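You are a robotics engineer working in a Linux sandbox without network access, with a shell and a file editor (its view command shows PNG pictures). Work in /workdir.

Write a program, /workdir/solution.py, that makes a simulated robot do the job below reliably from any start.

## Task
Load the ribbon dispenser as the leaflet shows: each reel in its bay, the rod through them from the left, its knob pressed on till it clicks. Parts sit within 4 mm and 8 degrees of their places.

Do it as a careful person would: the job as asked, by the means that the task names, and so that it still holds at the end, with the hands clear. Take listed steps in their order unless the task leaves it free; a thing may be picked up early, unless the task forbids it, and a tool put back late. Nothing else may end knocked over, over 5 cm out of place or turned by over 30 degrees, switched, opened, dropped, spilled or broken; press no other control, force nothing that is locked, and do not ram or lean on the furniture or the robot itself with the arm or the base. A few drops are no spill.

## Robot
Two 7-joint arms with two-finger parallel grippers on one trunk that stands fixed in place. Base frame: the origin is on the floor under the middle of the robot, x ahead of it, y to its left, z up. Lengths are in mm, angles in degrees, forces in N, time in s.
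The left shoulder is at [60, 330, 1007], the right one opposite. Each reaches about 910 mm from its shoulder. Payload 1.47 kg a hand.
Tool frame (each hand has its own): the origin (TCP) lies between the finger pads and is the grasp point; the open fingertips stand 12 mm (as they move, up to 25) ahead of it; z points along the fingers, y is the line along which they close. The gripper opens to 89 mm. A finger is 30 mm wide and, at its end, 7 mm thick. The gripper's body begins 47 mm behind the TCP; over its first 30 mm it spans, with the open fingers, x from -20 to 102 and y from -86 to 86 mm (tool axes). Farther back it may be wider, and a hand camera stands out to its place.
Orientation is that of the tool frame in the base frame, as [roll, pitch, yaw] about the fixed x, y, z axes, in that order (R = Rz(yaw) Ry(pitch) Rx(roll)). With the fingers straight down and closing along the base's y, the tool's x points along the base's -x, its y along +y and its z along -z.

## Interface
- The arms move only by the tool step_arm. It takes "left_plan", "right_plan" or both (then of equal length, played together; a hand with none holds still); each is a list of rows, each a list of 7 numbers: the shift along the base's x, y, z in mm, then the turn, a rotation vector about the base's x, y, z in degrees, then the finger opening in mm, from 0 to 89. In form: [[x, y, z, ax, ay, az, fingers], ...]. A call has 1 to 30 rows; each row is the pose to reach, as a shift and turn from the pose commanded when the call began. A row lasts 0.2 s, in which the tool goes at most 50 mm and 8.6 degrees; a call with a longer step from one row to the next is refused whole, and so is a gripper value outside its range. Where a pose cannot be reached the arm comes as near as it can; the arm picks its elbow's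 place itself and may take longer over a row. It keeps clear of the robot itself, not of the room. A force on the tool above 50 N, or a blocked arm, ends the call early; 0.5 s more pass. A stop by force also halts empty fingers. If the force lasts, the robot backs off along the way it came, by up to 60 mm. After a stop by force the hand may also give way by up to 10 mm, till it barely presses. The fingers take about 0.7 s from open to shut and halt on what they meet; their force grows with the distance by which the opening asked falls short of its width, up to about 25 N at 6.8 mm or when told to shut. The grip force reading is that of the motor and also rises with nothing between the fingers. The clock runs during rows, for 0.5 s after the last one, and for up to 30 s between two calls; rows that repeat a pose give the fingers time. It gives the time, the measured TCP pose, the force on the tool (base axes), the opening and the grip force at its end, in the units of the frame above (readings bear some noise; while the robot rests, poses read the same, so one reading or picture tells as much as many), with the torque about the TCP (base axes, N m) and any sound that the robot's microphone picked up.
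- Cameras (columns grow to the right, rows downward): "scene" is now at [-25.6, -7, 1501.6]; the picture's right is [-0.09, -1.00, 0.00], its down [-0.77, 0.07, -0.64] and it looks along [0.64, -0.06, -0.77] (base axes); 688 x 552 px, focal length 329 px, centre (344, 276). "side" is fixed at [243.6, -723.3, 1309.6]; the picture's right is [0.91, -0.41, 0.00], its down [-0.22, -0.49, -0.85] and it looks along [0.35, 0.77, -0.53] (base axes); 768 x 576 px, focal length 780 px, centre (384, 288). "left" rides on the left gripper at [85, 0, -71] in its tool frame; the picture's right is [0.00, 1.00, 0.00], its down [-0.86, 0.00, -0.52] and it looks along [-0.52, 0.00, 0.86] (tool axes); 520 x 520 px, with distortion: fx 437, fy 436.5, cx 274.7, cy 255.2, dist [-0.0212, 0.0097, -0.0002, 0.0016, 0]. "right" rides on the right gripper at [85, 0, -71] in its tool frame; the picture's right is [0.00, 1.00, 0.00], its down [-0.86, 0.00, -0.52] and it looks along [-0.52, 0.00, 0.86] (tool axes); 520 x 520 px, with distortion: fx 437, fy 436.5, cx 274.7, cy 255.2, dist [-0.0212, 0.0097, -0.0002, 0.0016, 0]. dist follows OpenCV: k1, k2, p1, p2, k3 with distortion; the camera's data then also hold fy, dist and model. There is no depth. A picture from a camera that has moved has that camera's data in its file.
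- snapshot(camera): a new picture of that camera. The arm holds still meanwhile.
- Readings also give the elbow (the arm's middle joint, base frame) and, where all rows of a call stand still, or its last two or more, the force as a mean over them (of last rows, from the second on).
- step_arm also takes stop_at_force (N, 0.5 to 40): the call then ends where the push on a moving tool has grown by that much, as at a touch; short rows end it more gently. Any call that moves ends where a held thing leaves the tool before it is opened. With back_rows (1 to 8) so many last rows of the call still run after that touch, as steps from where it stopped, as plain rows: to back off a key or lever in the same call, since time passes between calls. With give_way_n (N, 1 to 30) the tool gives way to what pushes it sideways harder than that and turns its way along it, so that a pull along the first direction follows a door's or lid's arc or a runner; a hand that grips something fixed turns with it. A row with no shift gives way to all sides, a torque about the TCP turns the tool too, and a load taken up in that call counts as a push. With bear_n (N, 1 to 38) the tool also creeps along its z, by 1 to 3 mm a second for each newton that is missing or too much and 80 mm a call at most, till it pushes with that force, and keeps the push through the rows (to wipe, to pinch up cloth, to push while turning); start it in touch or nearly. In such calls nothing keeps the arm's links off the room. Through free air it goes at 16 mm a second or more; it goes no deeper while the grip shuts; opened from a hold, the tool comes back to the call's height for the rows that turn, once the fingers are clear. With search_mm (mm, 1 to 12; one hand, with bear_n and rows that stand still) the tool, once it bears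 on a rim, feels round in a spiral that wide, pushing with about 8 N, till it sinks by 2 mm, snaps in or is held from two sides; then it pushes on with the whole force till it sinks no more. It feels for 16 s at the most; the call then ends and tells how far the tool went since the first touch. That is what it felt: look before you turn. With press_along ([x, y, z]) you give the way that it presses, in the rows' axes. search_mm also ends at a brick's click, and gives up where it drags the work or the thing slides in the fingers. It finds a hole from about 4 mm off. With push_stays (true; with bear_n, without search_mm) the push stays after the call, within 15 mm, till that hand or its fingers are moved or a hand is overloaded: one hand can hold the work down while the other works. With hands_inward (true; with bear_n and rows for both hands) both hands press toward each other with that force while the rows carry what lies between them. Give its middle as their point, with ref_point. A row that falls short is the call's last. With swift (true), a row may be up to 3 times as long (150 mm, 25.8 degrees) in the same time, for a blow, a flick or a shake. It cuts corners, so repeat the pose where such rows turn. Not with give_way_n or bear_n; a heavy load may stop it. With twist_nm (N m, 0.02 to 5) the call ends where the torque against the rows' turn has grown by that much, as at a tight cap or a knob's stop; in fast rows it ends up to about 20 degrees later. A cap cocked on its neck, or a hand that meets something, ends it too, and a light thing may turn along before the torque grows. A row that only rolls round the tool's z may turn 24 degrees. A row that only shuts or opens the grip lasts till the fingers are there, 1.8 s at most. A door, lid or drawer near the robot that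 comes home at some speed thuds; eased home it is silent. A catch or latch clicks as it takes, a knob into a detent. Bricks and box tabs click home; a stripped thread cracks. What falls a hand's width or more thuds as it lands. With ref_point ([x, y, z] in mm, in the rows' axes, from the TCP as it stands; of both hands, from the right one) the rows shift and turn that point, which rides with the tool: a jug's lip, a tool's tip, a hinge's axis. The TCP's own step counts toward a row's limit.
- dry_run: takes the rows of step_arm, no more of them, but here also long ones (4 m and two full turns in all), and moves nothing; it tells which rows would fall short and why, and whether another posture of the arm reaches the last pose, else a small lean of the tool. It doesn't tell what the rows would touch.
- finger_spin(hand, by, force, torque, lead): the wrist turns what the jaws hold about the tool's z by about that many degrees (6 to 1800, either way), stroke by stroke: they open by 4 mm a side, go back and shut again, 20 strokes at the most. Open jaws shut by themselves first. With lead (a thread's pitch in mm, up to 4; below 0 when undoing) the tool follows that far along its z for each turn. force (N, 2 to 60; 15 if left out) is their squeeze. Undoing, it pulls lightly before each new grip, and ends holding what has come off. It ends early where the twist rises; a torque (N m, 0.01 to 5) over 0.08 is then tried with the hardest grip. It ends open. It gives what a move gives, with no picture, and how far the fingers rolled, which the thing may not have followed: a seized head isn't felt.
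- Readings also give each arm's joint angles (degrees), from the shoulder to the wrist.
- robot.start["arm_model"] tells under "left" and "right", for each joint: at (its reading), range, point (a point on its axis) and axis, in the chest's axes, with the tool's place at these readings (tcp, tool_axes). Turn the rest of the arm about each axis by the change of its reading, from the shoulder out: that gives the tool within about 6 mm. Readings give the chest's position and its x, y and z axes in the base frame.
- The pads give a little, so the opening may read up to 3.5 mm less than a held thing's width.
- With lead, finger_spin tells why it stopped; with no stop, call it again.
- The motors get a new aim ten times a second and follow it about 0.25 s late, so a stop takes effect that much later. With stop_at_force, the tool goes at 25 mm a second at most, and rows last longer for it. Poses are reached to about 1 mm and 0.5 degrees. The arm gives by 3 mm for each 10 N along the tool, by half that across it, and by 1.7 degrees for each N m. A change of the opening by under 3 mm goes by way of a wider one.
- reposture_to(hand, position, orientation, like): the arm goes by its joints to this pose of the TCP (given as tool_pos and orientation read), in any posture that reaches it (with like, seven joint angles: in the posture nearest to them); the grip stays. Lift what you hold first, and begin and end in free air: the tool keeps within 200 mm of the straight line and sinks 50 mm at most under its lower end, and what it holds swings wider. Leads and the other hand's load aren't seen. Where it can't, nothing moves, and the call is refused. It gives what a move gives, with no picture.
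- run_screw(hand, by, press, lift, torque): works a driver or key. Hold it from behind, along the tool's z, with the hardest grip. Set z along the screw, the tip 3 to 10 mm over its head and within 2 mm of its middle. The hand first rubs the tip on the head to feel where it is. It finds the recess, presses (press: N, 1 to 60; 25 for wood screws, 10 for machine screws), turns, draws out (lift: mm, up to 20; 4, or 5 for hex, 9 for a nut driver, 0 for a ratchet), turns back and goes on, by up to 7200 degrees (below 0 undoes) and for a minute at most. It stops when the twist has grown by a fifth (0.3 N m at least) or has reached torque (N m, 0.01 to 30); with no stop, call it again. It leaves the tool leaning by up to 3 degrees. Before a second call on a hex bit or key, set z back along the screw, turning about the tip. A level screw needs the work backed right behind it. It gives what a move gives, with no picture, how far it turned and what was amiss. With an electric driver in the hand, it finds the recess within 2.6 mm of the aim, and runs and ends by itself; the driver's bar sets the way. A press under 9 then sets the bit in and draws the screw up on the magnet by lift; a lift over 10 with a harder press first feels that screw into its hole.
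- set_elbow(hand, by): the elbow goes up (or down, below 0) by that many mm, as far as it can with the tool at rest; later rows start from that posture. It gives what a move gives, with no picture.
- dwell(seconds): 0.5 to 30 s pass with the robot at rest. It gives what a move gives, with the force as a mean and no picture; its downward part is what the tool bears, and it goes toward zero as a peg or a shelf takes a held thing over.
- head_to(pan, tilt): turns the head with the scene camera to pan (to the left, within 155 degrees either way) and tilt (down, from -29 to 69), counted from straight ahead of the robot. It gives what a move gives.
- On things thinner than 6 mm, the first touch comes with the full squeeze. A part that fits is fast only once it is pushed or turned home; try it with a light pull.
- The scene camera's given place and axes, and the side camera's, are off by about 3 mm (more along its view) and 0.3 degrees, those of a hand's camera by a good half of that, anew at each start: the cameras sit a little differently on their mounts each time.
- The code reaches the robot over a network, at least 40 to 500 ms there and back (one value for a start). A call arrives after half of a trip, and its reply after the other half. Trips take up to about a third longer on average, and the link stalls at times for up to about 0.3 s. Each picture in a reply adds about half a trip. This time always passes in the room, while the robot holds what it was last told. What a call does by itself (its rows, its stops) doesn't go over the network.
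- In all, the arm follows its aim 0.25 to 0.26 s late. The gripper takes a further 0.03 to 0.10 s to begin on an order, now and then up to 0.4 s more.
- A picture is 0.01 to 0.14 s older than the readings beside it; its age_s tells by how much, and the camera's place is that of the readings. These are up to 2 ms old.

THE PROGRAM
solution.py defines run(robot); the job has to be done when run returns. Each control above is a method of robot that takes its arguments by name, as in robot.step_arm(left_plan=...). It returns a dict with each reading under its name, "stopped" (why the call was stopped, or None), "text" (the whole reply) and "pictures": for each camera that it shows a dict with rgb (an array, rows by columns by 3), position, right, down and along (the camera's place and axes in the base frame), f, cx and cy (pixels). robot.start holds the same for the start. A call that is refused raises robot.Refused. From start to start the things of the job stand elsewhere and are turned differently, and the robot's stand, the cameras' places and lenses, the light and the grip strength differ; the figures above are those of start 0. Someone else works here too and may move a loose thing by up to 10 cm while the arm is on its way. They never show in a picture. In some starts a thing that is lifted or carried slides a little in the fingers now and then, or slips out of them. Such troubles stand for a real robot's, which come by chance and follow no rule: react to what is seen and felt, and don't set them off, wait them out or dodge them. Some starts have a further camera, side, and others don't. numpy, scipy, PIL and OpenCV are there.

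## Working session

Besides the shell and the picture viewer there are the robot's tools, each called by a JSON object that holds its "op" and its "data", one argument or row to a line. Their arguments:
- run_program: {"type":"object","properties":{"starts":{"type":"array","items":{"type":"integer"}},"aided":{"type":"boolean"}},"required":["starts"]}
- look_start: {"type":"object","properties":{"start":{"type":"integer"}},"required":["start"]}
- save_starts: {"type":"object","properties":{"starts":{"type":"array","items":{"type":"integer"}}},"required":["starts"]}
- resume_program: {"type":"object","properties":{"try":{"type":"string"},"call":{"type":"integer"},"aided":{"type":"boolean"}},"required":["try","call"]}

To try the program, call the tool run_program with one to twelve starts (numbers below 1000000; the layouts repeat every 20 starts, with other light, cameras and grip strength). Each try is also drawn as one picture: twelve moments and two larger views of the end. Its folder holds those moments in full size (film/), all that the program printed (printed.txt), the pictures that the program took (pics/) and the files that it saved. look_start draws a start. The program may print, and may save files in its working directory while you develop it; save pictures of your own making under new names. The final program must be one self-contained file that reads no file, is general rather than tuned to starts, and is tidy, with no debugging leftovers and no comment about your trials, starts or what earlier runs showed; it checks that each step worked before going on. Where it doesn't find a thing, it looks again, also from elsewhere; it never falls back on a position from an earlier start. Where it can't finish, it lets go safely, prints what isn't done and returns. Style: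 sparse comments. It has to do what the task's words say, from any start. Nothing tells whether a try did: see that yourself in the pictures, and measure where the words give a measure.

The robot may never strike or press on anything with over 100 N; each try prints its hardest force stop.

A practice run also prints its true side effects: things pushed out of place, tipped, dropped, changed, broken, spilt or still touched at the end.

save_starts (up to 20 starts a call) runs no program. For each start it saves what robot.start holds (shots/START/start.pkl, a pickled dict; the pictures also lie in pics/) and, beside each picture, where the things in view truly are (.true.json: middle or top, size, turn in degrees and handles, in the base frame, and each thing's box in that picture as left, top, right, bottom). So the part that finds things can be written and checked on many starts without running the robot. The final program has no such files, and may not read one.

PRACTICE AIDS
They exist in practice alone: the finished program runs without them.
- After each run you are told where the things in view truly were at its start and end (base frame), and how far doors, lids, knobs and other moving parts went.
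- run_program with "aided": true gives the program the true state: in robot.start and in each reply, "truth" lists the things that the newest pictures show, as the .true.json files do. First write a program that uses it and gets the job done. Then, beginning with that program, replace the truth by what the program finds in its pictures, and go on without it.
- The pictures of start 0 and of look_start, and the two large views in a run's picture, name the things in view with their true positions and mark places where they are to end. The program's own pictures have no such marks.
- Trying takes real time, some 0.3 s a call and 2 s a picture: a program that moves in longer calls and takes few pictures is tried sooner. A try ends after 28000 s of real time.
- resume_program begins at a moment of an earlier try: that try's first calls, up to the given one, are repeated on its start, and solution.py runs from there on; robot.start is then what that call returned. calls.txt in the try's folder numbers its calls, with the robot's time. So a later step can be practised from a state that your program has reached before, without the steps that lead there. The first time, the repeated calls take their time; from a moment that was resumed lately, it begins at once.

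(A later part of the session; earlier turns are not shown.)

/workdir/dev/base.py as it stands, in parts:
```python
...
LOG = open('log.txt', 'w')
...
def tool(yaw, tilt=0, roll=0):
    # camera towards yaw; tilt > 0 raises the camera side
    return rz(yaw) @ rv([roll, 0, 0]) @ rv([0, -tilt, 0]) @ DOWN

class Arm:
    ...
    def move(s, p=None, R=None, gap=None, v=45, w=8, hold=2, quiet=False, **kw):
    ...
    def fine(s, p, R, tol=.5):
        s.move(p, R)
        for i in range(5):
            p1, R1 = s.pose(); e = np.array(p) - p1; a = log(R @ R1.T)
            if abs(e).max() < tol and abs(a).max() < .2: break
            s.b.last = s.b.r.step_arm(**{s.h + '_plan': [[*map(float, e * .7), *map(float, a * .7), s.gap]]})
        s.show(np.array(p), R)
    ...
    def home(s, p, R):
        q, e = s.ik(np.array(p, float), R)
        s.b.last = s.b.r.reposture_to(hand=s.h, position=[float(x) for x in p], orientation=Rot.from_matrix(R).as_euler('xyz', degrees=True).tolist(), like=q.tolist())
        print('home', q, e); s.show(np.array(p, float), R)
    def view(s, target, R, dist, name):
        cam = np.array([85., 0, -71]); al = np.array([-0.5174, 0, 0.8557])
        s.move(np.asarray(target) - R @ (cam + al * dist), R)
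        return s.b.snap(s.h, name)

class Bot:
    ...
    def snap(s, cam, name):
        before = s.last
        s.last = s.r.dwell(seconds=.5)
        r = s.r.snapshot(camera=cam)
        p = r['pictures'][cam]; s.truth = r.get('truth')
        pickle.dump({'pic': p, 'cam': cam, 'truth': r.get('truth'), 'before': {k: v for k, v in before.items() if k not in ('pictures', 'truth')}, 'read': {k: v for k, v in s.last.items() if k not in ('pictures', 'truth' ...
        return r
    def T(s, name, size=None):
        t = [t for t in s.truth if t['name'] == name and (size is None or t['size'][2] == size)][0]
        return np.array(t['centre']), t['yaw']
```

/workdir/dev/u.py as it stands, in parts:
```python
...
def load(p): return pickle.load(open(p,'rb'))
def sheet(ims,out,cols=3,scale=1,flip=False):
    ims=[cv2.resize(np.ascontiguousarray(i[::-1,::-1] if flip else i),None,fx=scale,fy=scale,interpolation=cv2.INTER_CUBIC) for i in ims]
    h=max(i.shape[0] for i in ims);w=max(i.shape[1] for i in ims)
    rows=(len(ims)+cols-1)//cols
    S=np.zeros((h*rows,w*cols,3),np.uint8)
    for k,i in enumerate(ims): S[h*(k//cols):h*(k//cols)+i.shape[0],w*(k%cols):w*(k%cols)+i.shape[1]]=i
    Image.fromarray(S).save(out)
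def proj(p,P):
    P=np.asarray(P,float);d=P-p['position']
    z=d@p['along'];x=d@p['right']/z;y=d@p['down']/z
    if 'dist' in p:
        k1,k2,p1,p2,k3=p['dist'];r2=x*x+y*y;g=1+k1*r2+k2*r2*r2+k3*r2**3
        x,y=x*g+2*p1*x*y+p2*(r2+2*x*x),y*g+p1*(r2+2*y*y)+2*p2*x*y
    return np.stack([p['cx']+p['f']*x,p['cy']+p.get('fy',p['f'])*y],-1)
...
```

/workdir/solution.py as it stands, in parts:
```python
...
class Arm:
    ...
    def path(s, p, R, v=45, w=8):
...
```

View /workdir/start0/pics/000_scene.png

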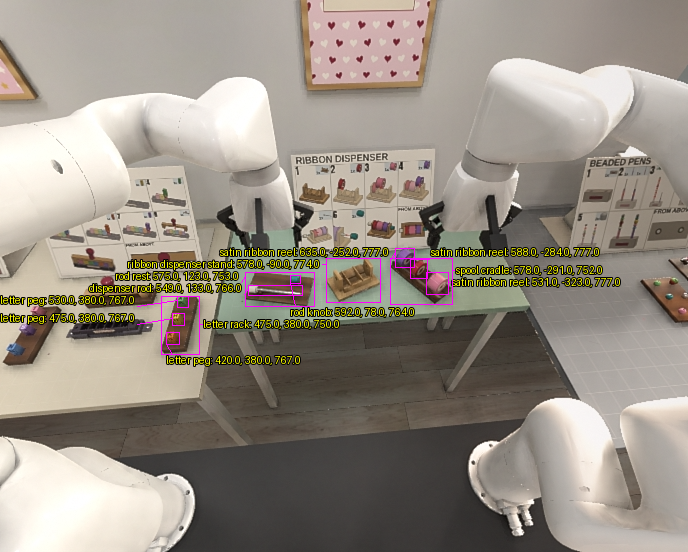

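View /workdir/start0/pics/000_side.png

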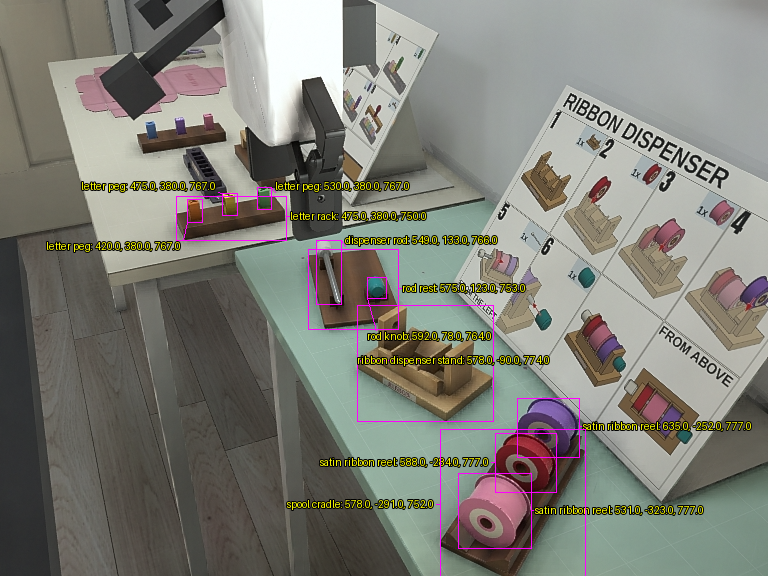

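```bash
cd /workdir; cat solution.py | tail -60; cat dev/fit1.py; cat dev/fit3.py; python -c "
import sys; sys.path.insert(0,'dev')
from u import *
print(load('dev/par1.pkl')); print(load('dev/par2.pkl'))
s=load('shots/0/start.pkl'); print(s['arm_model']); print([k for k in s]); print({k:v for k,v in s['pictures']['left'].items() if k!='rgb'})
"
```

```text
    def view(s, target, R, dist, name):
        cam = np.array([85., 0, -71]); al = np.array([-0.5174, 0, 0.8557])
        s.move(np.asarray(target) - R @ (cam + al * dist), R)
        return s.b.snap(s.h, name)

class Bot:
    def __init__(s, robot):
        s.r = robot; s.last = robot.start
        s.truth = robot.start.get('truth')
        s.L = Arm(s, 'left'); s.R = Arm(s, 'right')
    def snap(s, cam, name):
        before = s.last
        s.last = s.r.dwell(seconds=.5)
        r = s.r.snapshot(camera=cam)
        p = r['pictures'][cam]; s.truth = r.get('truth')
        pickle.dump({'pic': p, 'cam': cam, 'truth': r.get('truth'), 'before': {k: v for k, v in before.items() if k not in ('pictures', 'truth')}, 'read': {k: v for k, v in s.last.items() if k not in ('pictures', 'truth')}}, open(f'{name}.pkl', 'wb'))
        return r
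    def T(s, name, size=None):
        t = [t for t in s.truth if t['name'] == name and (size is None or t['size'][2] == size)][0]
        return np.array(t['centre']), t['yaw']

def run(robot):
    b = Bot(robot); L, R = b.L, b.R
    Z = np.array([0, 0, 1.])
    c, sy = b.T('ribbon dispenser stand'); kn, _ = b.T('rod knob'); rod, _ = b.T('dispenser rod'); cr, cy = b.T('spool cradle')
    reels = [b.T('satin ribbon reel', w)[0] for w in (18, 34, 26)]
    L.home([400, 400, 1050], tool(-60))
    R.home([400, -400, 1050], tool(60))
    c = np.array([578.2, -89.9, 740])
    R.move(c + 140 * Z, tool(113)); R.fine(c + 42 * Z, tool(113)); R.move(gap=0, hold=6); b.snap('right', 'st_held')
    R.move(c + 60 * Z, hold=6); print('weight', file=LOG)
    R.move(hold=8)
    S = np.array([570, -80, 740.])
    R.move(S + 60 * Z, tool(90)); R.fine(S + 46 * Z, tool(90)); R.move(S + 38 * Z, v=2, stop_at_force=3); R.move(gap=89, hold=4); R.move(S + 140 * Z)
    R.view(S + 30 * Z, tool(90), 230, 'st_placed'); print(b.T('ribbon dispenser stand'), file=LOG)
    for k, (p, x) in enumerate(zip(reels, (-34.6, -4, 30.6))):
        R.move(p + 110 * Z, tool(34), gap=75); R.fine(p + 16 * Z, tool(34)); R.move(gap=0, hold=6); R.move(p + 90 * Z, hold=6)
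        q = S + [0, -x, 52]
        R.move(q + 65 * Z, tool(90)); b.snap('right', f'hover{k}')
        R.fine(q + 45 * Z, tool(90), .4); b.snap('right', f'low{k}')
        R.move(q + 10 * Z, v=3, stop_at_force=3); R.move(hold=5); b.snap('right', f'seat{k}'); R.move(gap=75, hold=4); R.move(q + 100 * Z)
        b.snap('right', f'done{k}'); print([(t['centre'], t['yaw']) for t in b.truth if 'ribbon' in t['name']], file=LOG)
    R.view(S + 40 * Z, tool(-135), 230, 'full0')
    R.view(S + 40 * Z, tool(-90), 230, 'full1')
    R.move([450, -350, 950], tool(-90))
    # knob to the table
    a = rz(-103)[:, 0]; Rk = tool(-103)
    kn = np.array([591.9, 77.7, 763.7])
    L.move(kn + 110 * Z, Rk, gap=50); L.fine(kn + 20 * Z, Rk); L.move(gap=0, hold=6); L.move(kn + 120 * Z, hold=6); b.snap('left', 'knob_heldL')
    K = np.array([530, -210, 751.])
    L.move(K + 130 * Z, tool(-90)); L.move(K + 30 * Z); L.move(K + 15 * Z, v=2, stop_at_force=3); L.move(gap=50, hold=4); L.move(K + 130 * Z); b.snap('left', 'knob_put')
    print(b.T('rod knob'), file=LOG)
    sh = np.array([560.14, 183.29, 766.])
    Rr = tool(-103, 20); g = sh - 17 * a - 15 * Rr[:, 2]
    L.move(g + 110 * Z, Rr); L.fine(g, Rr); L.move(gap=0, hold=6); L.move(g + 70 * Z, hold=6); b.snap('left', 'rod_held')
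    Rr = tool(-90, 20); g = S + [0, 54.4 + 17, 52] - 15 * Rr[:, 2]
    L.move(g + [0, 140, 30], Rr); L.fine(g + [0, 135, 0], Rr, .4); b.snap('left', 'rod_pre')
    R.view(S + [0, 65, 52], tool(150, -15), 200, 'rod_obs')
    R.view(S + [0, 65, 52], tool(160, -30), 220, 'rod_obs2')
    print([(t['name'], t['centre'], t['yaw'], t['tilt']) for t in b.truth if 'r' in t['name'][:12]], file=LOG)
from fitdims import *
def build(p):
    s=Fixed('s',3)
    s.box(-p['L'],p['L'],-p['W'],p['W'],0,p['B'])
    for g in(-1,1):
        s.box(g*p['wi'],g*p['wo'],-p['wy'],p['wy'],p['B'],p['H'])
        s.prism(-p['rx'],p['rx'],[(g*p['r0'],p['B']),(g*p['r1'],p['B']),(g*p['r1'],p['rz']),(g*p['r2'],p['rz']),(g*p['r0'],p['rl'])])
        for x in(p['wi'],p['wo']): s.add(*s.ring(g*x,p['hr'],p['hz']))
    for d in(p['d1'],p['d2']): s.box(d-p['t'],d+p['t'],-p['dy'],p['dy'],p['B'],p['dz'])
    return [(s,flat([p['x'],p['y'],p['z']],p['yaw']))]
par=dict(CAM,x=578,y=-90,z=740,yaw=-67,L=68,W=42,B=12,wi=44.5,wo=54.5,wy=20,H=68,rx=44.5,r0=9,r1=30,r2=26,rz=35,rl=20.5,hr=5.5,hz=53,d1=-22.3,d2=16.7,t=1.3,dy=30,dz=39,leftX=0,leftY=0,leftZ=0)
if __name__=='__main__':
  views=[V(f'runs/004_start0/{n}.pkl') for n in 'R0 R3 R4 L0 L2 L4 R1 R2 R5 L1 L3'.split()]
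  for v in views:
    print(v.name); solve([v],build,par,['x','y','z','yaw'],sched=(14,10,6,4,3))
  par=solve(views,build,par,list(CAM)+['x','y','yaw','leftX','leftY'],sched=(16,12,10,8,6,4))
  par=solve(views,build,par,[k for k in par if k not in ('z',)],sched=(5,4,3,2,2),out=('v/a.png',600,3))
  pickle.dump(par,open('dev/par1.pkl','wb'))
from fitdims import *
p2=load('dev/par2.pkl'); cam={k:p2[k] for k in CAM}
def reel(key,w,p):
    s=Fixed(key,2.5); h=w/2+p['dw']
    for g in(-1,1):
        s.lathe(sorted([(g*h,p['R']),(g*(h-p['ft']),p['R'])]),[0,1])
        for r in('l0','l1','bore'): s.add(*s.ring(g*h,p[r]))
    s.lathe([(-h+p['ft'],p['r']),(h-p['ft'],p['r'])],[0,1])
    return s
def build(p): return [(reel(k,w,p),flat([p[k+'x'],p[k+'y'],p[k+'z']],p[k+'yaw'])) for k,w in(('p',34),('r',18),('v',26))]
par=dict(cam,px=531,py=-323,pz=776.5,pyaw=34,rx=588,ry=-284,rz=776.5,ryaw=34,vx=635,vy=-252,vz=776.5,vyaw=34,dw=0,R=27,ft=1.6,r=24.5,l0=9,l1=16,bore=6)
views=[V(f'runs/004_start0/cr{n}.pkl') for n in (0,1,2,3,4)]
par=solve(views,build,par,[k for k in par if k not in CAM],sched=(6,4,3,2,2),out=('v/a.png',900,2))
def build(p):
    s=Fixed('rod',2); 
    s.lathe([(-p['hl'],p['hr2']),(-p['hl']+p['hc'],p['hr']),(-p['hc'],p['hr']),(0,p['hr2'])],[0,3])
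    s.lathe([(0,p['sr']),(p['sl']-p['tl'],p['sr']),(p['sl'],p['tr'])],[2])
    k=Fixed('knob',1.5)
    k.lathe([(-p['kl'],p['kr2']),(-p['kl']+p['kc'],p['kr']),(p['kl']-p['kc'],p['kr']),(p['kl'],p['kr2'])],[0,1,2,3])
    k.add(*k.ring(p['kl'],p['kh']))
    return [(s,flat([p['x'],p['y'],p['z']],p['yaw'])),(k,flat([p['kx'],p['ky'],p['kz']],p['kyaw']))]
par=dict(cam,x=549+51*.225,y=133+51*.974,z=765.5,yaw=-103,hl=24,hr=11,hr2=8.5,hc=2.5,sr=4,sl=126,tl=8,tr=1.8,kx=592,ky=78,kz=763.5,kyaw=77,kl=12,kr=11,kr2=8.5,kc=2.5,kh=5)
views=[V(f'runs/004_start0/kn{n}.pkl') for n in (0,1,2,4,3)]
par=solve(views,build,par,[k for k in par if k not in CAM],sched=(6,4,3,2,2),out=('v/b.png',900,2))
{'leftx': np.float64(1.0016044662550225), 'lefty': np.float64(-1.828417524586209), 'leftz': np.float64(-2.207997373244548), 'lefta': np.float64(-0.23165039142346291), 'leftb': np.float64(-0.0065208128071446375), 'leftc': np.float64(-0.06707961300347715), 'rightx': np.float64(1.0400493026851623), 'righty': np.float64(0.692127084373896), 'rightz': np.float64(-0.5344798014467799), 'righta': np.float64(-0.2366987482842823), 'rightb': np.float64(0.011823092747418615), 'rightc': np.float64(-0.10724513699310557), 'x': np.float64(577.9485664986506), 'y': np.float64(-89.33050460647942), 'z': 740, 'yaw': np.float64(-67.06624152531194), 'L': np.float64(68.3475395072026), 'W': np.float64(42.189065283875095), 'B': np.float64(11.541335532177623), 'wi': np.float64(44.60121445347276), 'wo': np.float64(54.247300998747995), 'wy': np.float64(19.6681135696718), 'H': np.float64(66.19899319318324), 'rx': np.float64(44.29585143346644), 'r0': np.float64(9.089834691851761), 'r1': np.float64(30.069433335688892), 'r2': np.float64(26.052705226718423), 'rz': np.float64(34.09914144113373), 'rl': np.float64(20.286527437999702),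 'hr': np.float64(5.680318935431799), 'hz': np.float64(50.41406511839297), 'd1': np.float64(-23.26370245532851), 'd2': np.float64(15.369146105652785), 't': np.float64(1.5237366062779714), 'dy': np.float64(29.79905262313986), 'dz': np.float64(40.39789662889587), 'leftX': np.float64(-0.84955300096719), 'leftY': np.float64(1.7234515918245281), 'leftZ': np.float64(-0.7720441095954317)}
{'leftx': np.float64(1.0023715170378216), 'lefty': np.float64(-1.7698670719306553), 'leftz': np.float64(-2.349362324730885), 'lefta': np.float64(-0.2275062554768358), 'leftb': np.float64(-0.006626420363149438), 'leftc': np.float64(-0.06155544228797791), 'rightx': np.float64(1.0106570790019966), 'righty': np.float64(0.7110335431852594), 'rightz': np.float64(-0.5991537142996092), 'righta': np.float64(-0.2315059422412612), 'rightb': np.float64(0.018699136544968614), 'rightc': np.float64(-0.09372415458001752), 'x': np.float64(578.3009736812943), 'y': np.float64(-89.95101378638529), 'z': 740, 'yaw': np.float64(-67.07480917464144), 'L': np.float64(68.3844922428646), 'W': np.float64(42.205777697430406), 'B': np.float64(12.111187926945927), 'wi': np.float64(44.61328239514968), 'wo': np.float64(54.2596180551515), 'wy': np.float64(19.674326869368066), 'H': np.float64(66.82040649295968), 'rx': np.float64(44.31303499626796), 'r0': np.float64(9.089340040756692), 'r1': np.float64(30.07914441980302), 'r2': np.float64(26.060881558376405), 'rz': np.float64(34.70361800582835), 'rl': np.float64(20.891095322589205), 'hr': np.float64(5.681349516328725), 'hz': np.float64(51.02645729652009), 'd1': np.float64(-23.268173847835122), 'd2': np.float64(15.375102256130514), 't': np.float64(1.5237905541789956), 'dy': np.float64(29.774414456540722), 'dz': np.float64(41.019818777039475), 'leftX': np.float64(-0.19774144476215266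), 'leftY': np.float64(0.002345245345983825), 'leftZ': np.float64(0.35440467295935446)}
{'left': {'at': [28.8, -3.65, 2.41, 107.11, 0.15, 76.55, -148.81], 'range': [[-175.0, 175.0], [-116.0, 118.0], [-175.0, 175.0], [-3.0, 181.0], [-175.0, 175.0], [-95.0, 178.0], [-175.0, 175.0]], 'point': [[60.0, 330.0, 0.0], [60.0, 330.0, 0.0], [43.6, 339.0, 292.4], [88.4, 311.8, 295.7], [388.8, 130.0, 291.4], [388.8, 130.0, 291.4], [453.8, 90.7, 194.4]], 'axis': [[0.0, 0.0, -1.0], [0.4817, 0.8763, 0.0], [0.0558, -0.0307, -0.998], [0.518, 0.8554, 0.0027], [-0.8322, 0.5032, 0.2327], [0.5175, 0.8557, 0.0001], [0.0, -0.0001, 1.0]], 'slides': [False, False, False, False, False, False, False], 'tcp': [453.8, 90.7, 44.6], 'tool_axes': [[-1.0, -0.0005, 0.0], [-0.0005, 1.0, 0.0001], [0.0, 0.0001, -1.0]]}, 'right': {'at': [74.82, -42.37, -41.11, 122.05, -26.33, 92.18, -139.12], 'range': [[-175.0, 175.0], [-116.0, 118.0], [-175.0, 175.0], [-3.0, 181.0], [-175.0, 175.0], [-95.0, 178.0], [-175.0, 175.0]], 'point': [[60.0, -330.0, 0.0], [60.0, -330.0, 0.0], [8.3, -520.6, 216.5], [49.3, -501.4, 243.1], [328.4, -305.0, 325.7], [328.4, -305.0, 325.7], [385.8, -255.2, 228.7]], 'axis': [[0.0, 0.0, 1.0], [-0.9651, 0.2619, 0.0], [-0.1765, -0.6504, 0.7388], [-0.5999, 0.6661, 0.4431], [0.7551, 0.6545, 0.0384], [-0.655, 0.7556, -0.0001], [0.0004, 0.0002, -1.0]], 'slides': [False, False, False, False, False, False, False], 'tcp': [385.9, -255.1, 78.9], 'tool_axes': [[-1.0, -0.0006, -0.0004], [-0.0006, 1.0, 0.0002], [0.0004, 0.0002, -1.0]]}}
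['stopped', 'text', 'time_s', 'left_tool_pos', 'left_orientation', 'left_ft_force', 'left_moment', 'left_finger_gap', 'left_gripper_force', 'left_joint angles', 'left_elbow', 'right_tool_pos', 'right_orientation', 'right_ft_force', 'right_moment', 'right_finger_gap', 'right_gripper_force', 'right_joint angles', 'right_elbow', 'chest position', 'chest axes', 'head pan, tilt', 'pictures', 'arm_model']
{'position': array([ 369. ,   89.7, 1123. ]), 'right': array([-0.0014,  1.    , -0.    ]), 'down': array([0.8557, 0.0012, 0.5174]), 'along': array([ 5.174e-01,  6.000e-04, -8.557e-01]), 'f': 437.0, 'cx': 274.7, 'cy': 255.2, 'fy': 436.5, 'dist': array([-0.0212,  0.0097, -0.0002,  0.0016,  0.    ]), 'model': 'radial', 'age_s': 0.024}
```

```bash
cd /workdir; python -c "
import sys; sys.path.insert(0,'dev')
from u import *
L=lambda r,n: load(f'runs/{r}_start0/{n}.pkl')['pic']['rgb']
sheet([L('004',n) for n in 'R0 R1 L3 cr0 kn0 kn2'.split()]+[L('006',n) for n in 'st_held hover0 low0 knob_heldL rod_held rod_obs'.split()],'v/a.png',4,0.95)
"
```

```text
(no output)
```

View /workdir/v/a.png

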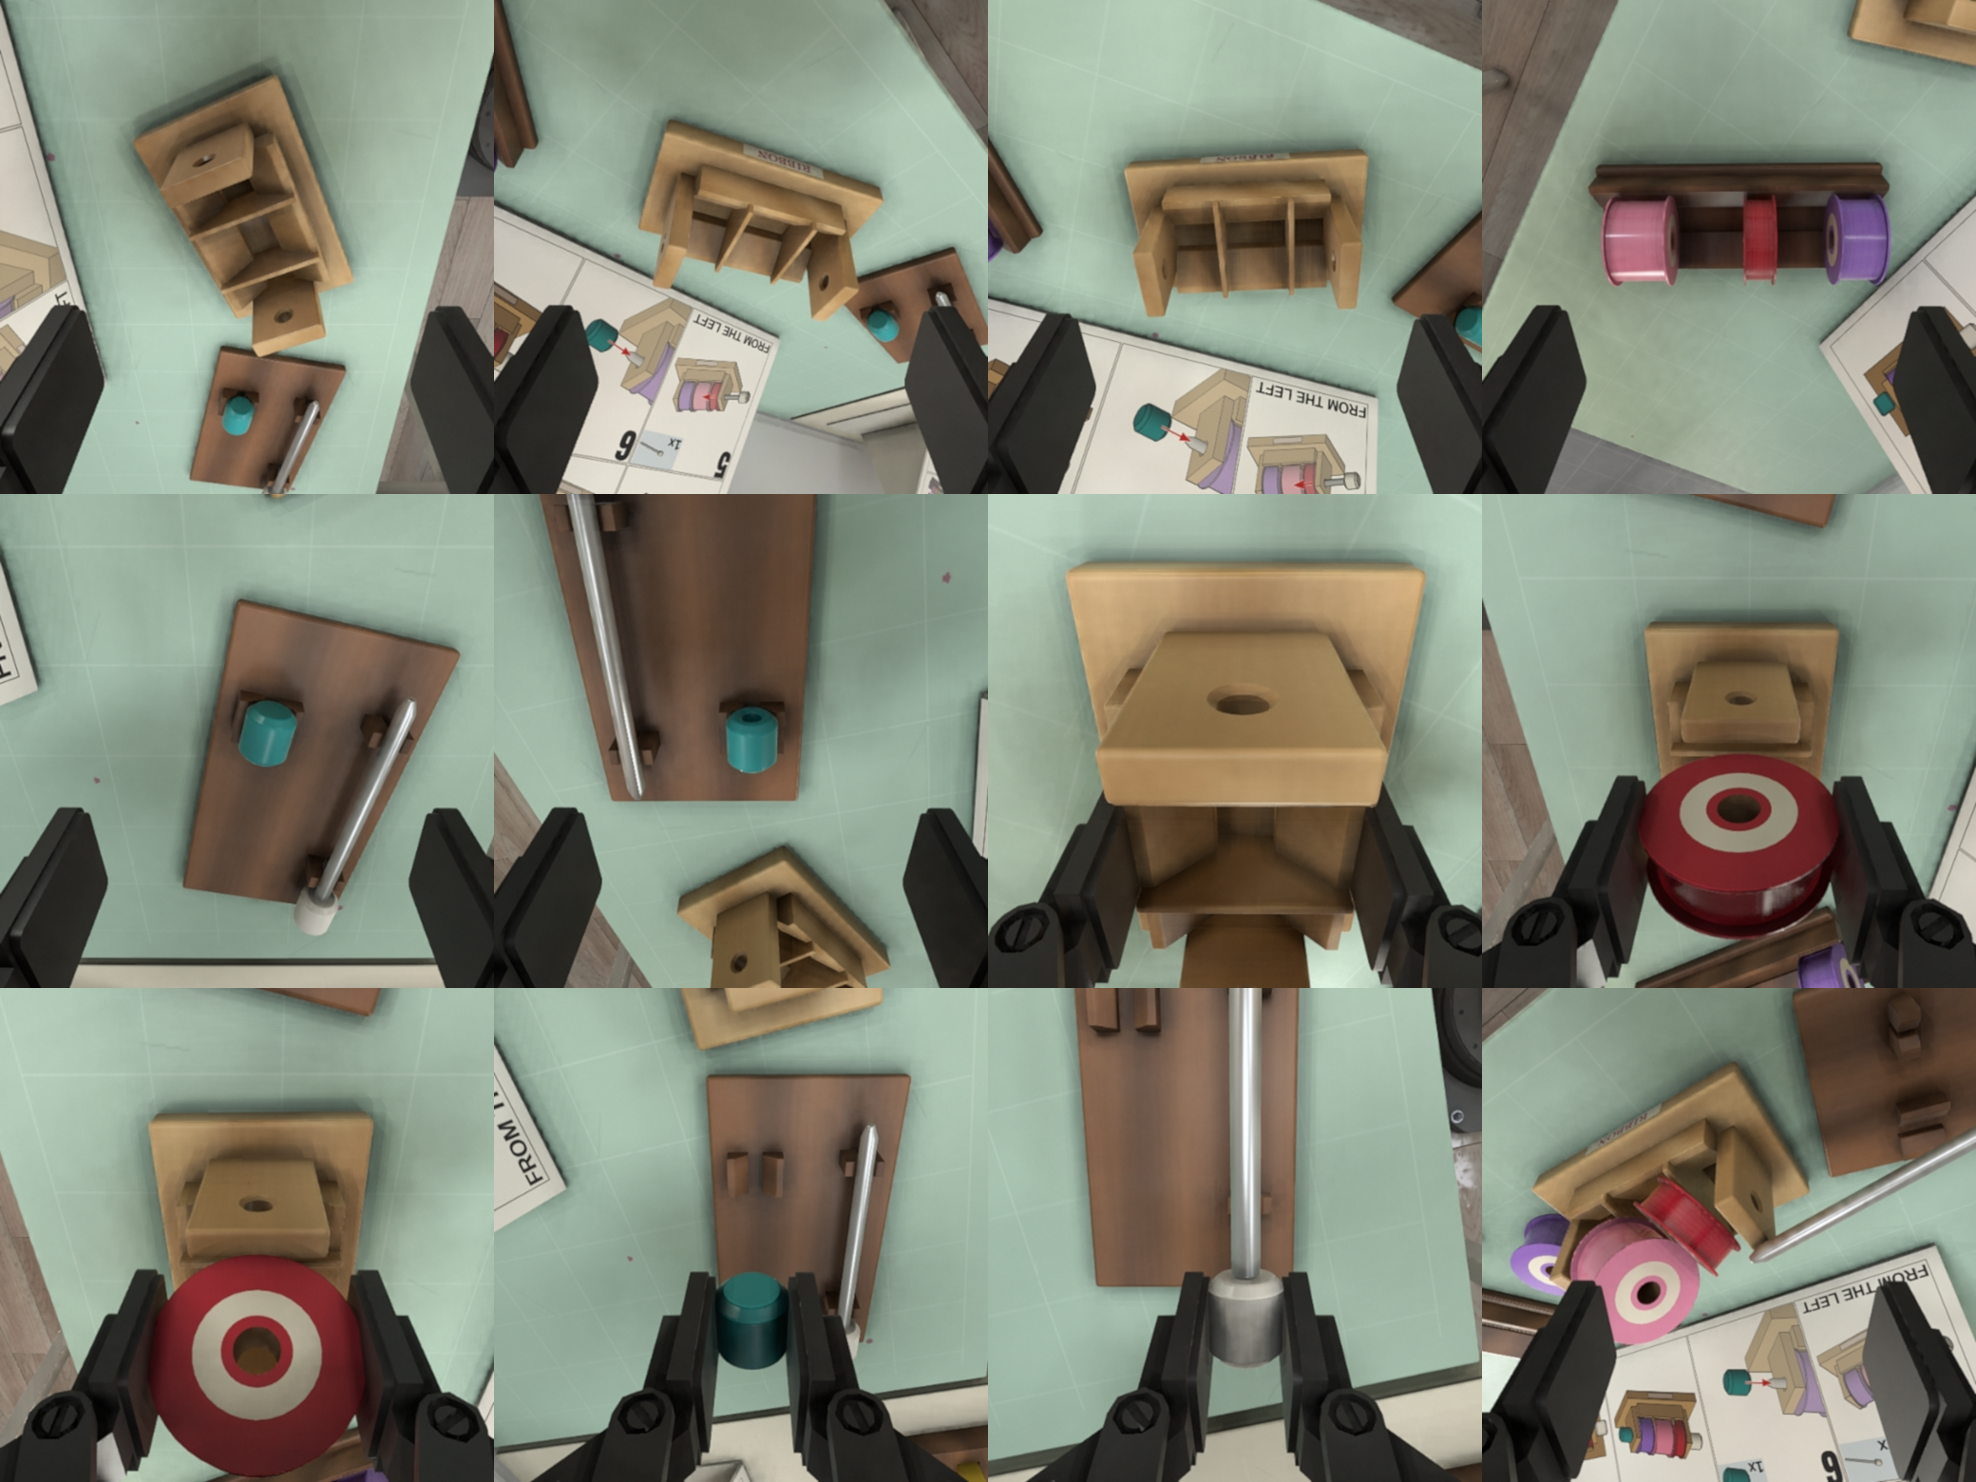

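```bash
cd /workdir; cat dev/base.py > solution.py; cat >> solution.py <<'E'

def run(robot):
    b = Bot(robot); L, R = b.L, b.R
    Z = np.array([0, 0, 1.])
    L.home([350, 450, 1050], tool(-30))
    R.home([350, -450, 1050], tool(30))
    robot.head_to(pan=0, tilt=52); b.snap('scene', 'scene0')
    c, sy = b.T('ribbon dispenser stand'); c[2] = 740
    R.move(c + 160 * Z, tool(sy + 180)); R.fine(c + 42 * Z, tool(sy + 180)); R.move(gap=0, hold=6); b.snap('right', 'st_held')
    R.move(c + 120 * Z, hold=6)
    S = np.array([570, -60, 740.])
    R.move(S + 120 * Z, tool(90)); R.fine(S + 46 * Z, tool(90)); R.move(S + 38 * Z, v=2, stop_at_force=3); R.move(gap=89, hold=4); R.move(S + 140 * Z)
    R.view(S + 30 * Z, tool(90), 230, 'st_placed'); print(b.T('ribbon dispenser stand'), file=LOG)
E
```

```text
(no output)
```

{"op": "run_program", "data": {
  "starts": [6],
  "aided": true
}}

```text
start 6: the program ran to its end; ended at 49 s after 28 calls; force stops 0; side effects: none; picture: runs/007_start6/film.png
truly, at the start (base frame, mm): ribbon dispenser stand middle [639.0, -53.0, 774.0], turned 54.0 degrees; satin ribbon reel middle [636.0, -210.0, 777.0], turned -169.0 degrees; satin ribbon reel middle [569.0, -224.0, 777.0], turned -169.0 degrees; satin ribbon reel middle [692.0, -199.0, 777.0], turned -169.0 degrees; dispenser rod middle [601.0, 211.0, 766.0], turned -73.0 degrees; rod knob middle [641.0, 153.0, 764.0], turned 72.0 degrees; rod rest middle [627.0, 200.0, 753.0], turned -106.0 degrees; letter peg middle [470.0, 430.0, 767.0], turned -90.0 degrees; letter peg middle [525.0, 430.0, 767.0], turned -90.0 degrees; letter rack middle [525.0, 430.0, 750.0], turned -90.0 degrees; letter peg middle [580.0, 430.0, 767.0], turned -90.0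 degrees
truly, at the end (base frame, mm): ribbon dispenser stand middle [571.0, -61.0, 774.0], turned -90.0 degrees; satin ribbon reel middle [636.0, -210.0, 777.0], turned -169.0 degrees; satin ribbon reel middle [569.0, -224.0, 777.0], turned -169.0 degrees; satin ribbon reel middle [692.0, -199.0, 777.0], turned -169.0 degrees; dispenser rod middle [601.0, 211.0, 766.0], turned -73.0 degrees; rod knob middle [641.0, 153.0, 764.0], turned 72.0 degrees; spool cradle middle [625.0, -213.0, 752.0], turned 11.0 degrees; rod rest middle [627.0, 200.0, 753.0], turned -106.0 degrees; leaflet middle [844.0, -95.0, 873.0], turned -90.0 degrees; letter peg middle [470.0, 430.0, 767.0], turned -90.0 degrees; letter peg middle [525.0, 430.0, 767.0], turned -90.0 degrees; letter rack middle [525.0, 430.0, 750.0], turned -90.0 degrees; letter peg middle [580.0, 430.0, 767.0], turned -90.0 degrees; peg holder middle [525.0, 615.0, 758.0], turned -90.0 degrees; stamp handle middle [625.0, 615.0, 790.0], turned -90.0 degrees; handle rest middle [625.0, 615.0, 749.0], turned -90.0 degrees
home [-22.51 -32.48   0.   132.86  -0.    79.61 -52.51] 0.08243034527700789
home [-22.45 -32.48   0.   132.85  -0.    79.61 -52.45] 0.08118027831199753
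```

```bash
cd /workdir; cat > dev/t1.py <<'E'
from u import *
import json,glob
np.set_printoptions(suppress=True,linewidth=200,precision=2)
d=load('runs/004_start0/scene0.pkl'); p=d['pic']
from scipy.optimize import least_squares
uv=np.array([(303,126),(1025,94),(350,630),(999,590)])/5+[230,130]
def r(x):
    P=np.array([[x[0]+x[2],x[1]+x[4],x[3]],[x[0]+x[2],x[1]-x[4],x[3]],[x[0],x[1]+x[4],741],[x[0],x[1]-x[4],741]]); return np.r_[(proj(p,P)-uv).ravel(),(x[3]-1005)]
s=least_squares(r,[700,-145,150,1005,210]); print(s.x,s.fun)
for f in glob.glob('shots/*/pics/*.true.json'):
    for t in json.load(open(f))['things']:
        if t['name']=='leaflet': print(f,t['centre'],t['size'],t['yaw'],t['tilt'])
for s in range(20):
    st=load(f'shots/{s}/start.pkl')
    print(s,[(k,round(v['f']),v['cx'],v['cy'],v['rgb'].shape[:2],'dist' in v) for k,v in st['pictures'].items() if k in('scene','left')],st['pictures']['scene']['position'])
ims=[]
for s in range(20):
    st=load(f'shots/{s}/start.pkl')
    for h in('left','right'): ims.append(st['pictures'][h]['rgb'])
sheet(ims,'v/a.png',8,.45)
E
cd dev; cd ..; PYTHONPATH=dev python dev/t1.py
```

```text
Traceback (most recent call last):
  File "/workdir/dev/t1.py", line 1, in <module>
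    from u import *
  File "/workdir/dev/u.py", line 1, in <module>
    import pickle,numpy as np,cv2
ModuleNotFoundError: No module named 'cv2'
```

View /workdir/v/a.png

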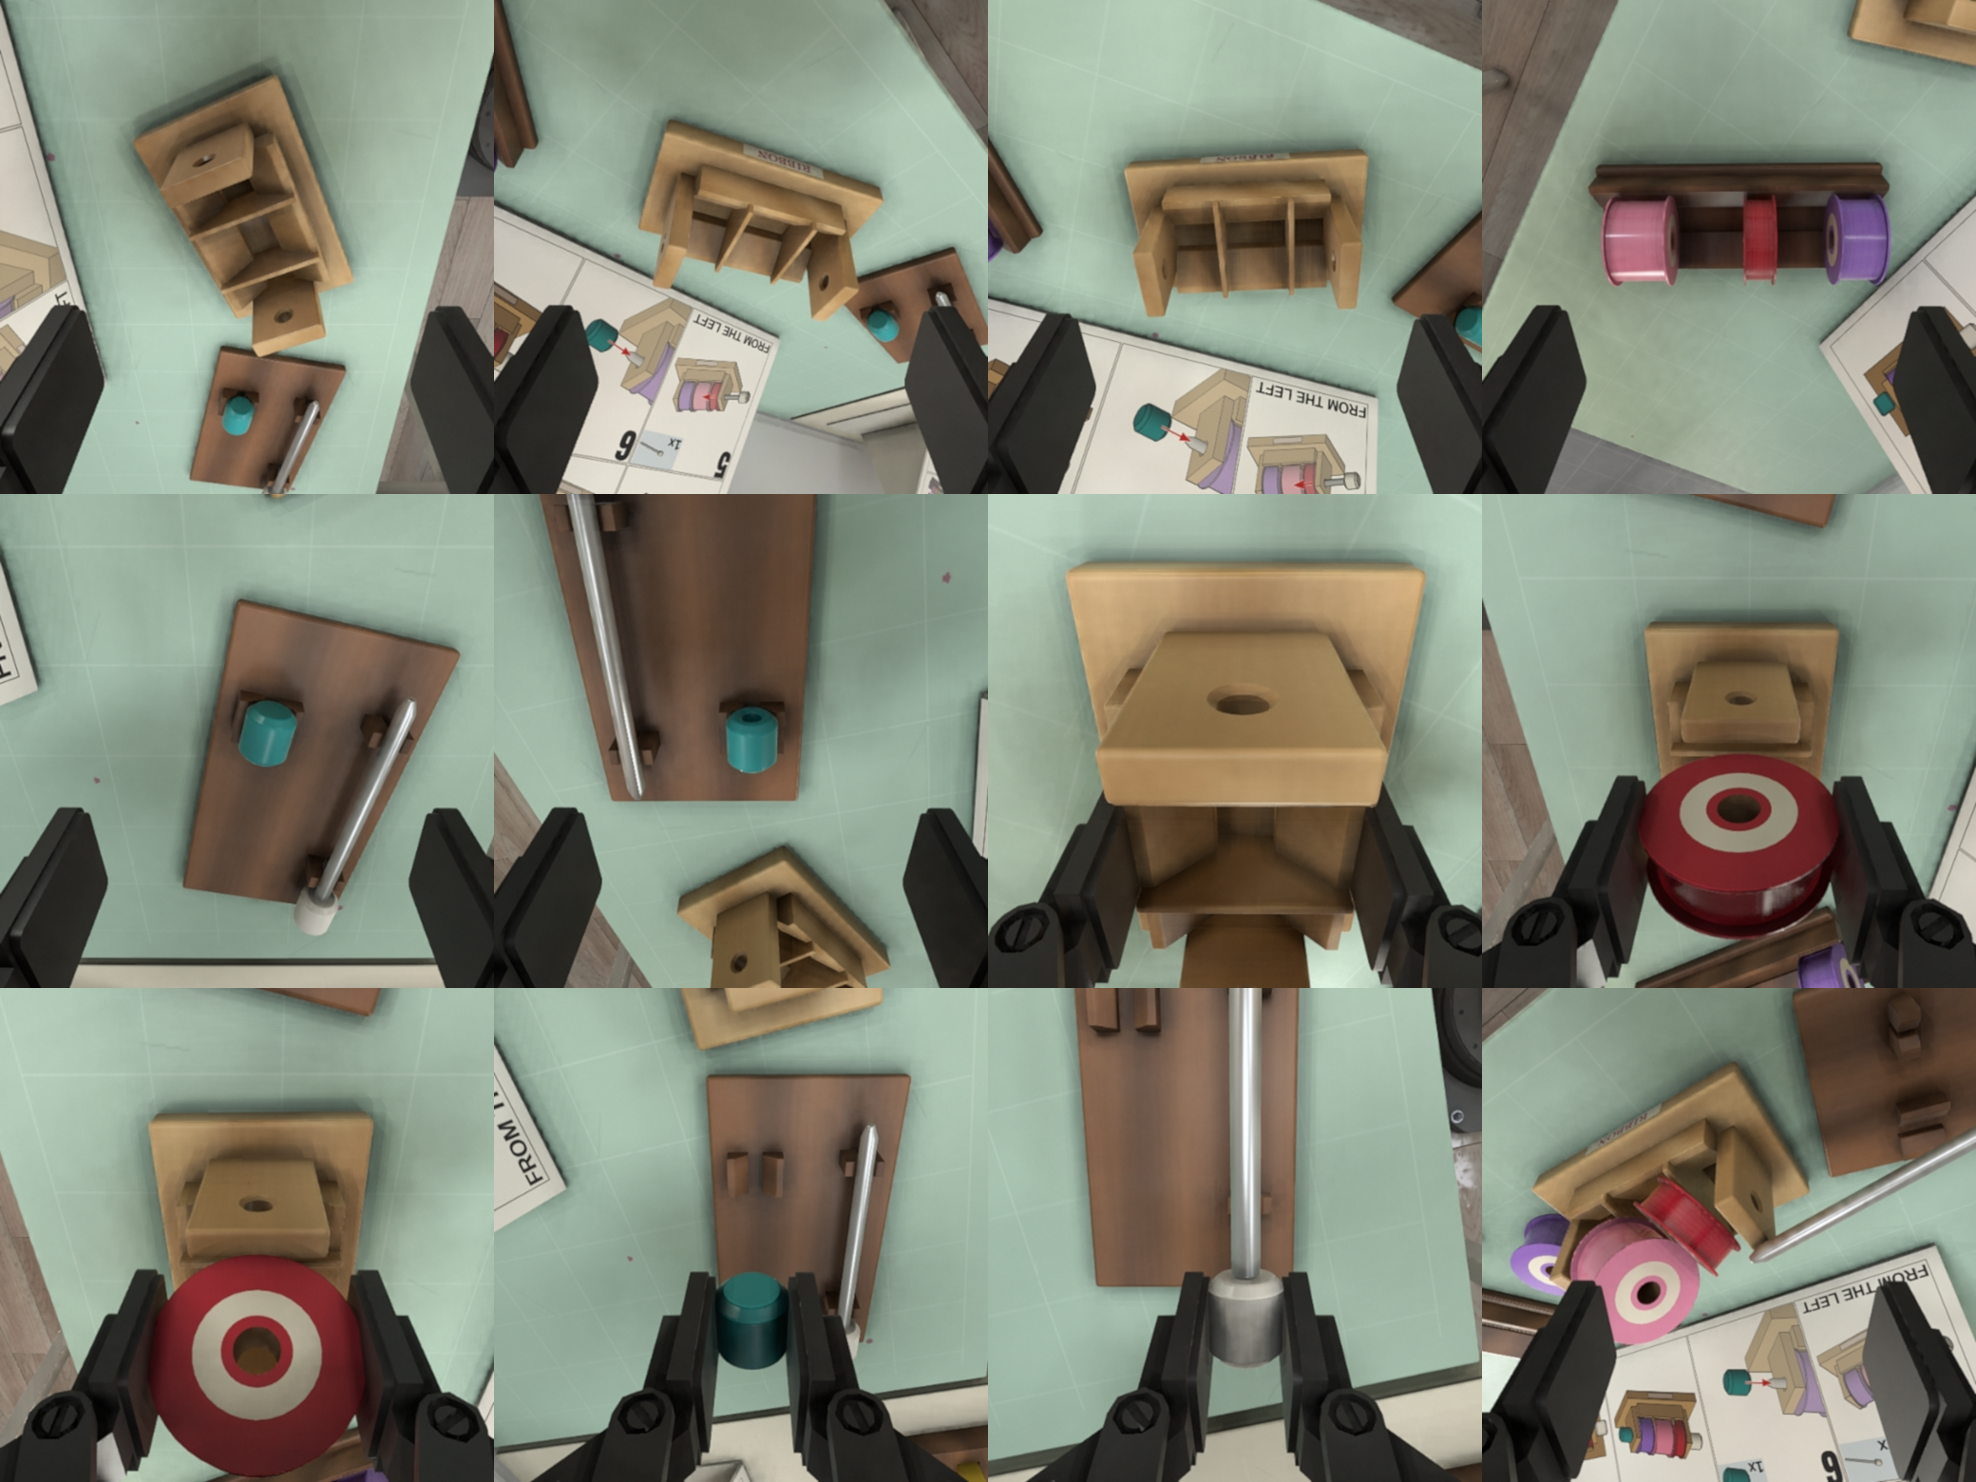

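```bash
cd /workdir; python dev/t1.py
```

```text
[ 694.83 -143.52  142.46 1004.94  208.44] [-0.25  0.3   0.17 -0.41  0.33  0.38 -0.23 -0.31 -0.06]
shots/17/pics/000_side.true.json [794.0, -95.0, 873.0] [420.0, 193.0, 265.0] -90.0 0
shots/17/pics/000_scene.true.json [794.0, -95.0, 873.0] [420.0, 193.0, 265.0] -90.0 0
shots/17/pics/000_right.true.json [794.0, -95.0, 873.0] [420.0, 193.0, 265.0] -90.0 0
shots/17/pics/000_left.true.json [794.0, -95.0, 873.0] [420.0, 193.0, 265.0] -90.0 0
shots/9/pics/000_side.true.json [794.0, -45.0, 873.0] [420.0, 193.0, 265.0] -90.0 0
shots/9/pics/000_scene.true.json [794.0, -45.0, 873.0] [420.0, 193.0, 265.0] -90.0 0
shots/9/pics/000_right.true.json [794.0, -45.0, 873.0] [420.0, 193.0, 265.0] -90.0 0
shots/9/pics/000_left.true.json [794.0, -45.0, 873.0] [420.0, 193.0, 265.0] -90.0 0
shots/7/pics/000_side.true.json [744.0, -95.0, 873.0] [420.0, 193.0, 265.0] -90.0 0
shots/7/pics/000_scene.true.json [744.0, -95.0, 873.0] [420.0, 193.0, 265.0] -90.0 0
shots/7/pics/000_right.true.json [744.0, -95.0, 873.0] [420.0, 193.0, 265.0] -90.0 0
shots/7/pics/000_left.true.json [744.0, -95.0, 873.0] [420.0, 193.0, 265.0] -90.0 0
shots/15/pics/000_side.true.json [794.0, -95.0, 873.0] [420.0, 193.0, 265.0] -90.0 0
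shots/15/pics/000_scene.true.json [794.0, -95.0, 873.0] [420.0, 193.0, 265.0] -90.0 0
shots/15/pics/000_right.true.json [794.0, -95.0, 873.0] [420.0, 193.0, 265.0] -90.0 0
shots/15/pics/000_left.true.json [794.0, -95.0, 873.0] [420.0, 193.0, 265.0] -90.0 0
shots/12/pics/000_side.true.json [845.0, -159.0, 873.0] [420.0, 193.0, 265.0] -90.0 0
shots/12/pics/000_scene.true.json [845.0, -159.0, 873.0] [420.0, 193.0, 265.0] -90.0 0
shots/12/pics/000_right.true.json [845.0, -159.0, 873.0] [420.0, 193.0, 265.0] -90.0 0
shots/12/pics/000_left.true.json [845.0, -159.0, 873.0] [420.0, 193.0, 265.0] -90.0 0
shots/1/pics/000_side.true.json [734.0, 26.0, 873.0] [420.0, 193.0, 265.0] -87.0 0
shots/1/pics/000_scene.true.json [734.0, 26.0, 873.0] [420.0, 193.0, 265.0] -87.0 0
shots/1/pics/000_right.true.json [734.0, 26.0, 873.0] [420.0, 193.0, 265.0] -87.0 0
shots/1/pics/000_left.true.json [734.0, 26.0, 873.0] [420.0, 193.0, 265.0] -87.0 0
0 [('scene', 329, 344.0, 276.0, (552, 688), False), ('left', 437, 274.7, 255.2, (520, 520), True)] [ -25.6   -7.  1501.6]
1 [('scene', 275, 344.0, 276.0, (552, 688), False), ('left', 437, 274.7, 255.2, (520, 520), True)] [ -26.3   -1.8 1500.3]
2 [('scene', 350, 344.0, 276.0, (552, 688), False), ('left', 437, 274.7, 255.2, (520, 520), True)] [ -17.2    1.7 1516. ]
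3 [('scene', 331, 344.0, 276.0, (552, 688), False), ('left', 437, 274.7, 255.2, (520, 520), True)] [ -14.3   -3.5 1522.9]
4 [('scene', 304, 344.0, 276.0, (552, 688), False), ('left', 437, 274.7, 255.2, (520, 520), True)] [ -31.2  -11.8 1495.3]
5 [('scene', 282, 344.0, 276.0, (552, 688), False), ('left', 437, 274.7, 255.2, (520, 520), True)] [ -21.5    4.3 1507.8]
6 [('scene', 311, 344.0, 276.0, (552, 688), False), ('left', 437, 274.7, 255.2, (520, 520), True)] [ -28.8   16.3 1499.2]
7 [('scene', 336, 344.0, 276.0, (552, 688), False), ('left', 437, 274.7, 255.2, (520, 520), True)] [ -22.8   -7.7 1506.1]
8 [('scene', 334, 344.0, 276.0, (552, 688), False), ('left', 437, 274.7, 255.2, (520, 520), True)] [ -28.7  -10.  1497.9]
9 [('scene', 276, 344.0, 276.0, (552, 688), False), ('left', 437, 274.7, 255.2, (520, 520), True)] [ -26.6    4.8 1500.1]
10 [('scene', 295, 344.0, 276.0, (552, 688), False), ('left', 437, 274.7, 255.2, (520, 520), True)] [ -14.5    0.5 1522.1]
11 [('scene', 307, 344.0, 276.0, (552, 688), False), ('left', 437, 274.7, 255.2, (520, 520), True)] [ -27.7   -8.4 1499. ]
12 [('scene', 312, 344.0, 276.0, (552, 688), False), ('left', 437, 274.7, 255.2, (520, 520), True)] [ -27.    -4.  1499.5]
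13 [('scene', 343, 344.0, 276.0, (552, 688), False), ('left', 437, 274.7, 255.2, (520, 520), True)] [ -26.5   -2.9 1500.1]
14 [('scene', 263, 344.0, 276.0, (552, 688), False), ('left', 437, 274.7, 255.2, (520, 520), True)] [ -29.1    5.2 1496.9]
15 [('scene', 290, 344.0, 276.0, (552, 688), False), ('left', 437, 274.7, 255.2, (520, 520), True)] [ -16.2    1.5 1517.9]
16 [('scene', 268, 344.0, 276.0, (552, 688), False), ('left', 437, 274.7, 255.2, (520, 520), True)] [ -18.    -9.1 1515.1]
17 [('scene', 306, 344.0, 276.0, (552, 688), False), ('left', 437, 274.7, 255.2, (520, 520), True)] [ -19.2  -16.2 1514.8]
18 [('scene', 325, 344.0, 276.0, (552, 688), False), ('left', 437, 274.7, 255.2, (520, 520), True)] [ -26.9  -10.5 1500.4]
19 [('scene', 298, 344.0, 276.0, (552, 688), False), ('left', 437, 274.7, 255.2, (520, 520), True)] [ -33.6   11.4 1492.4]
```

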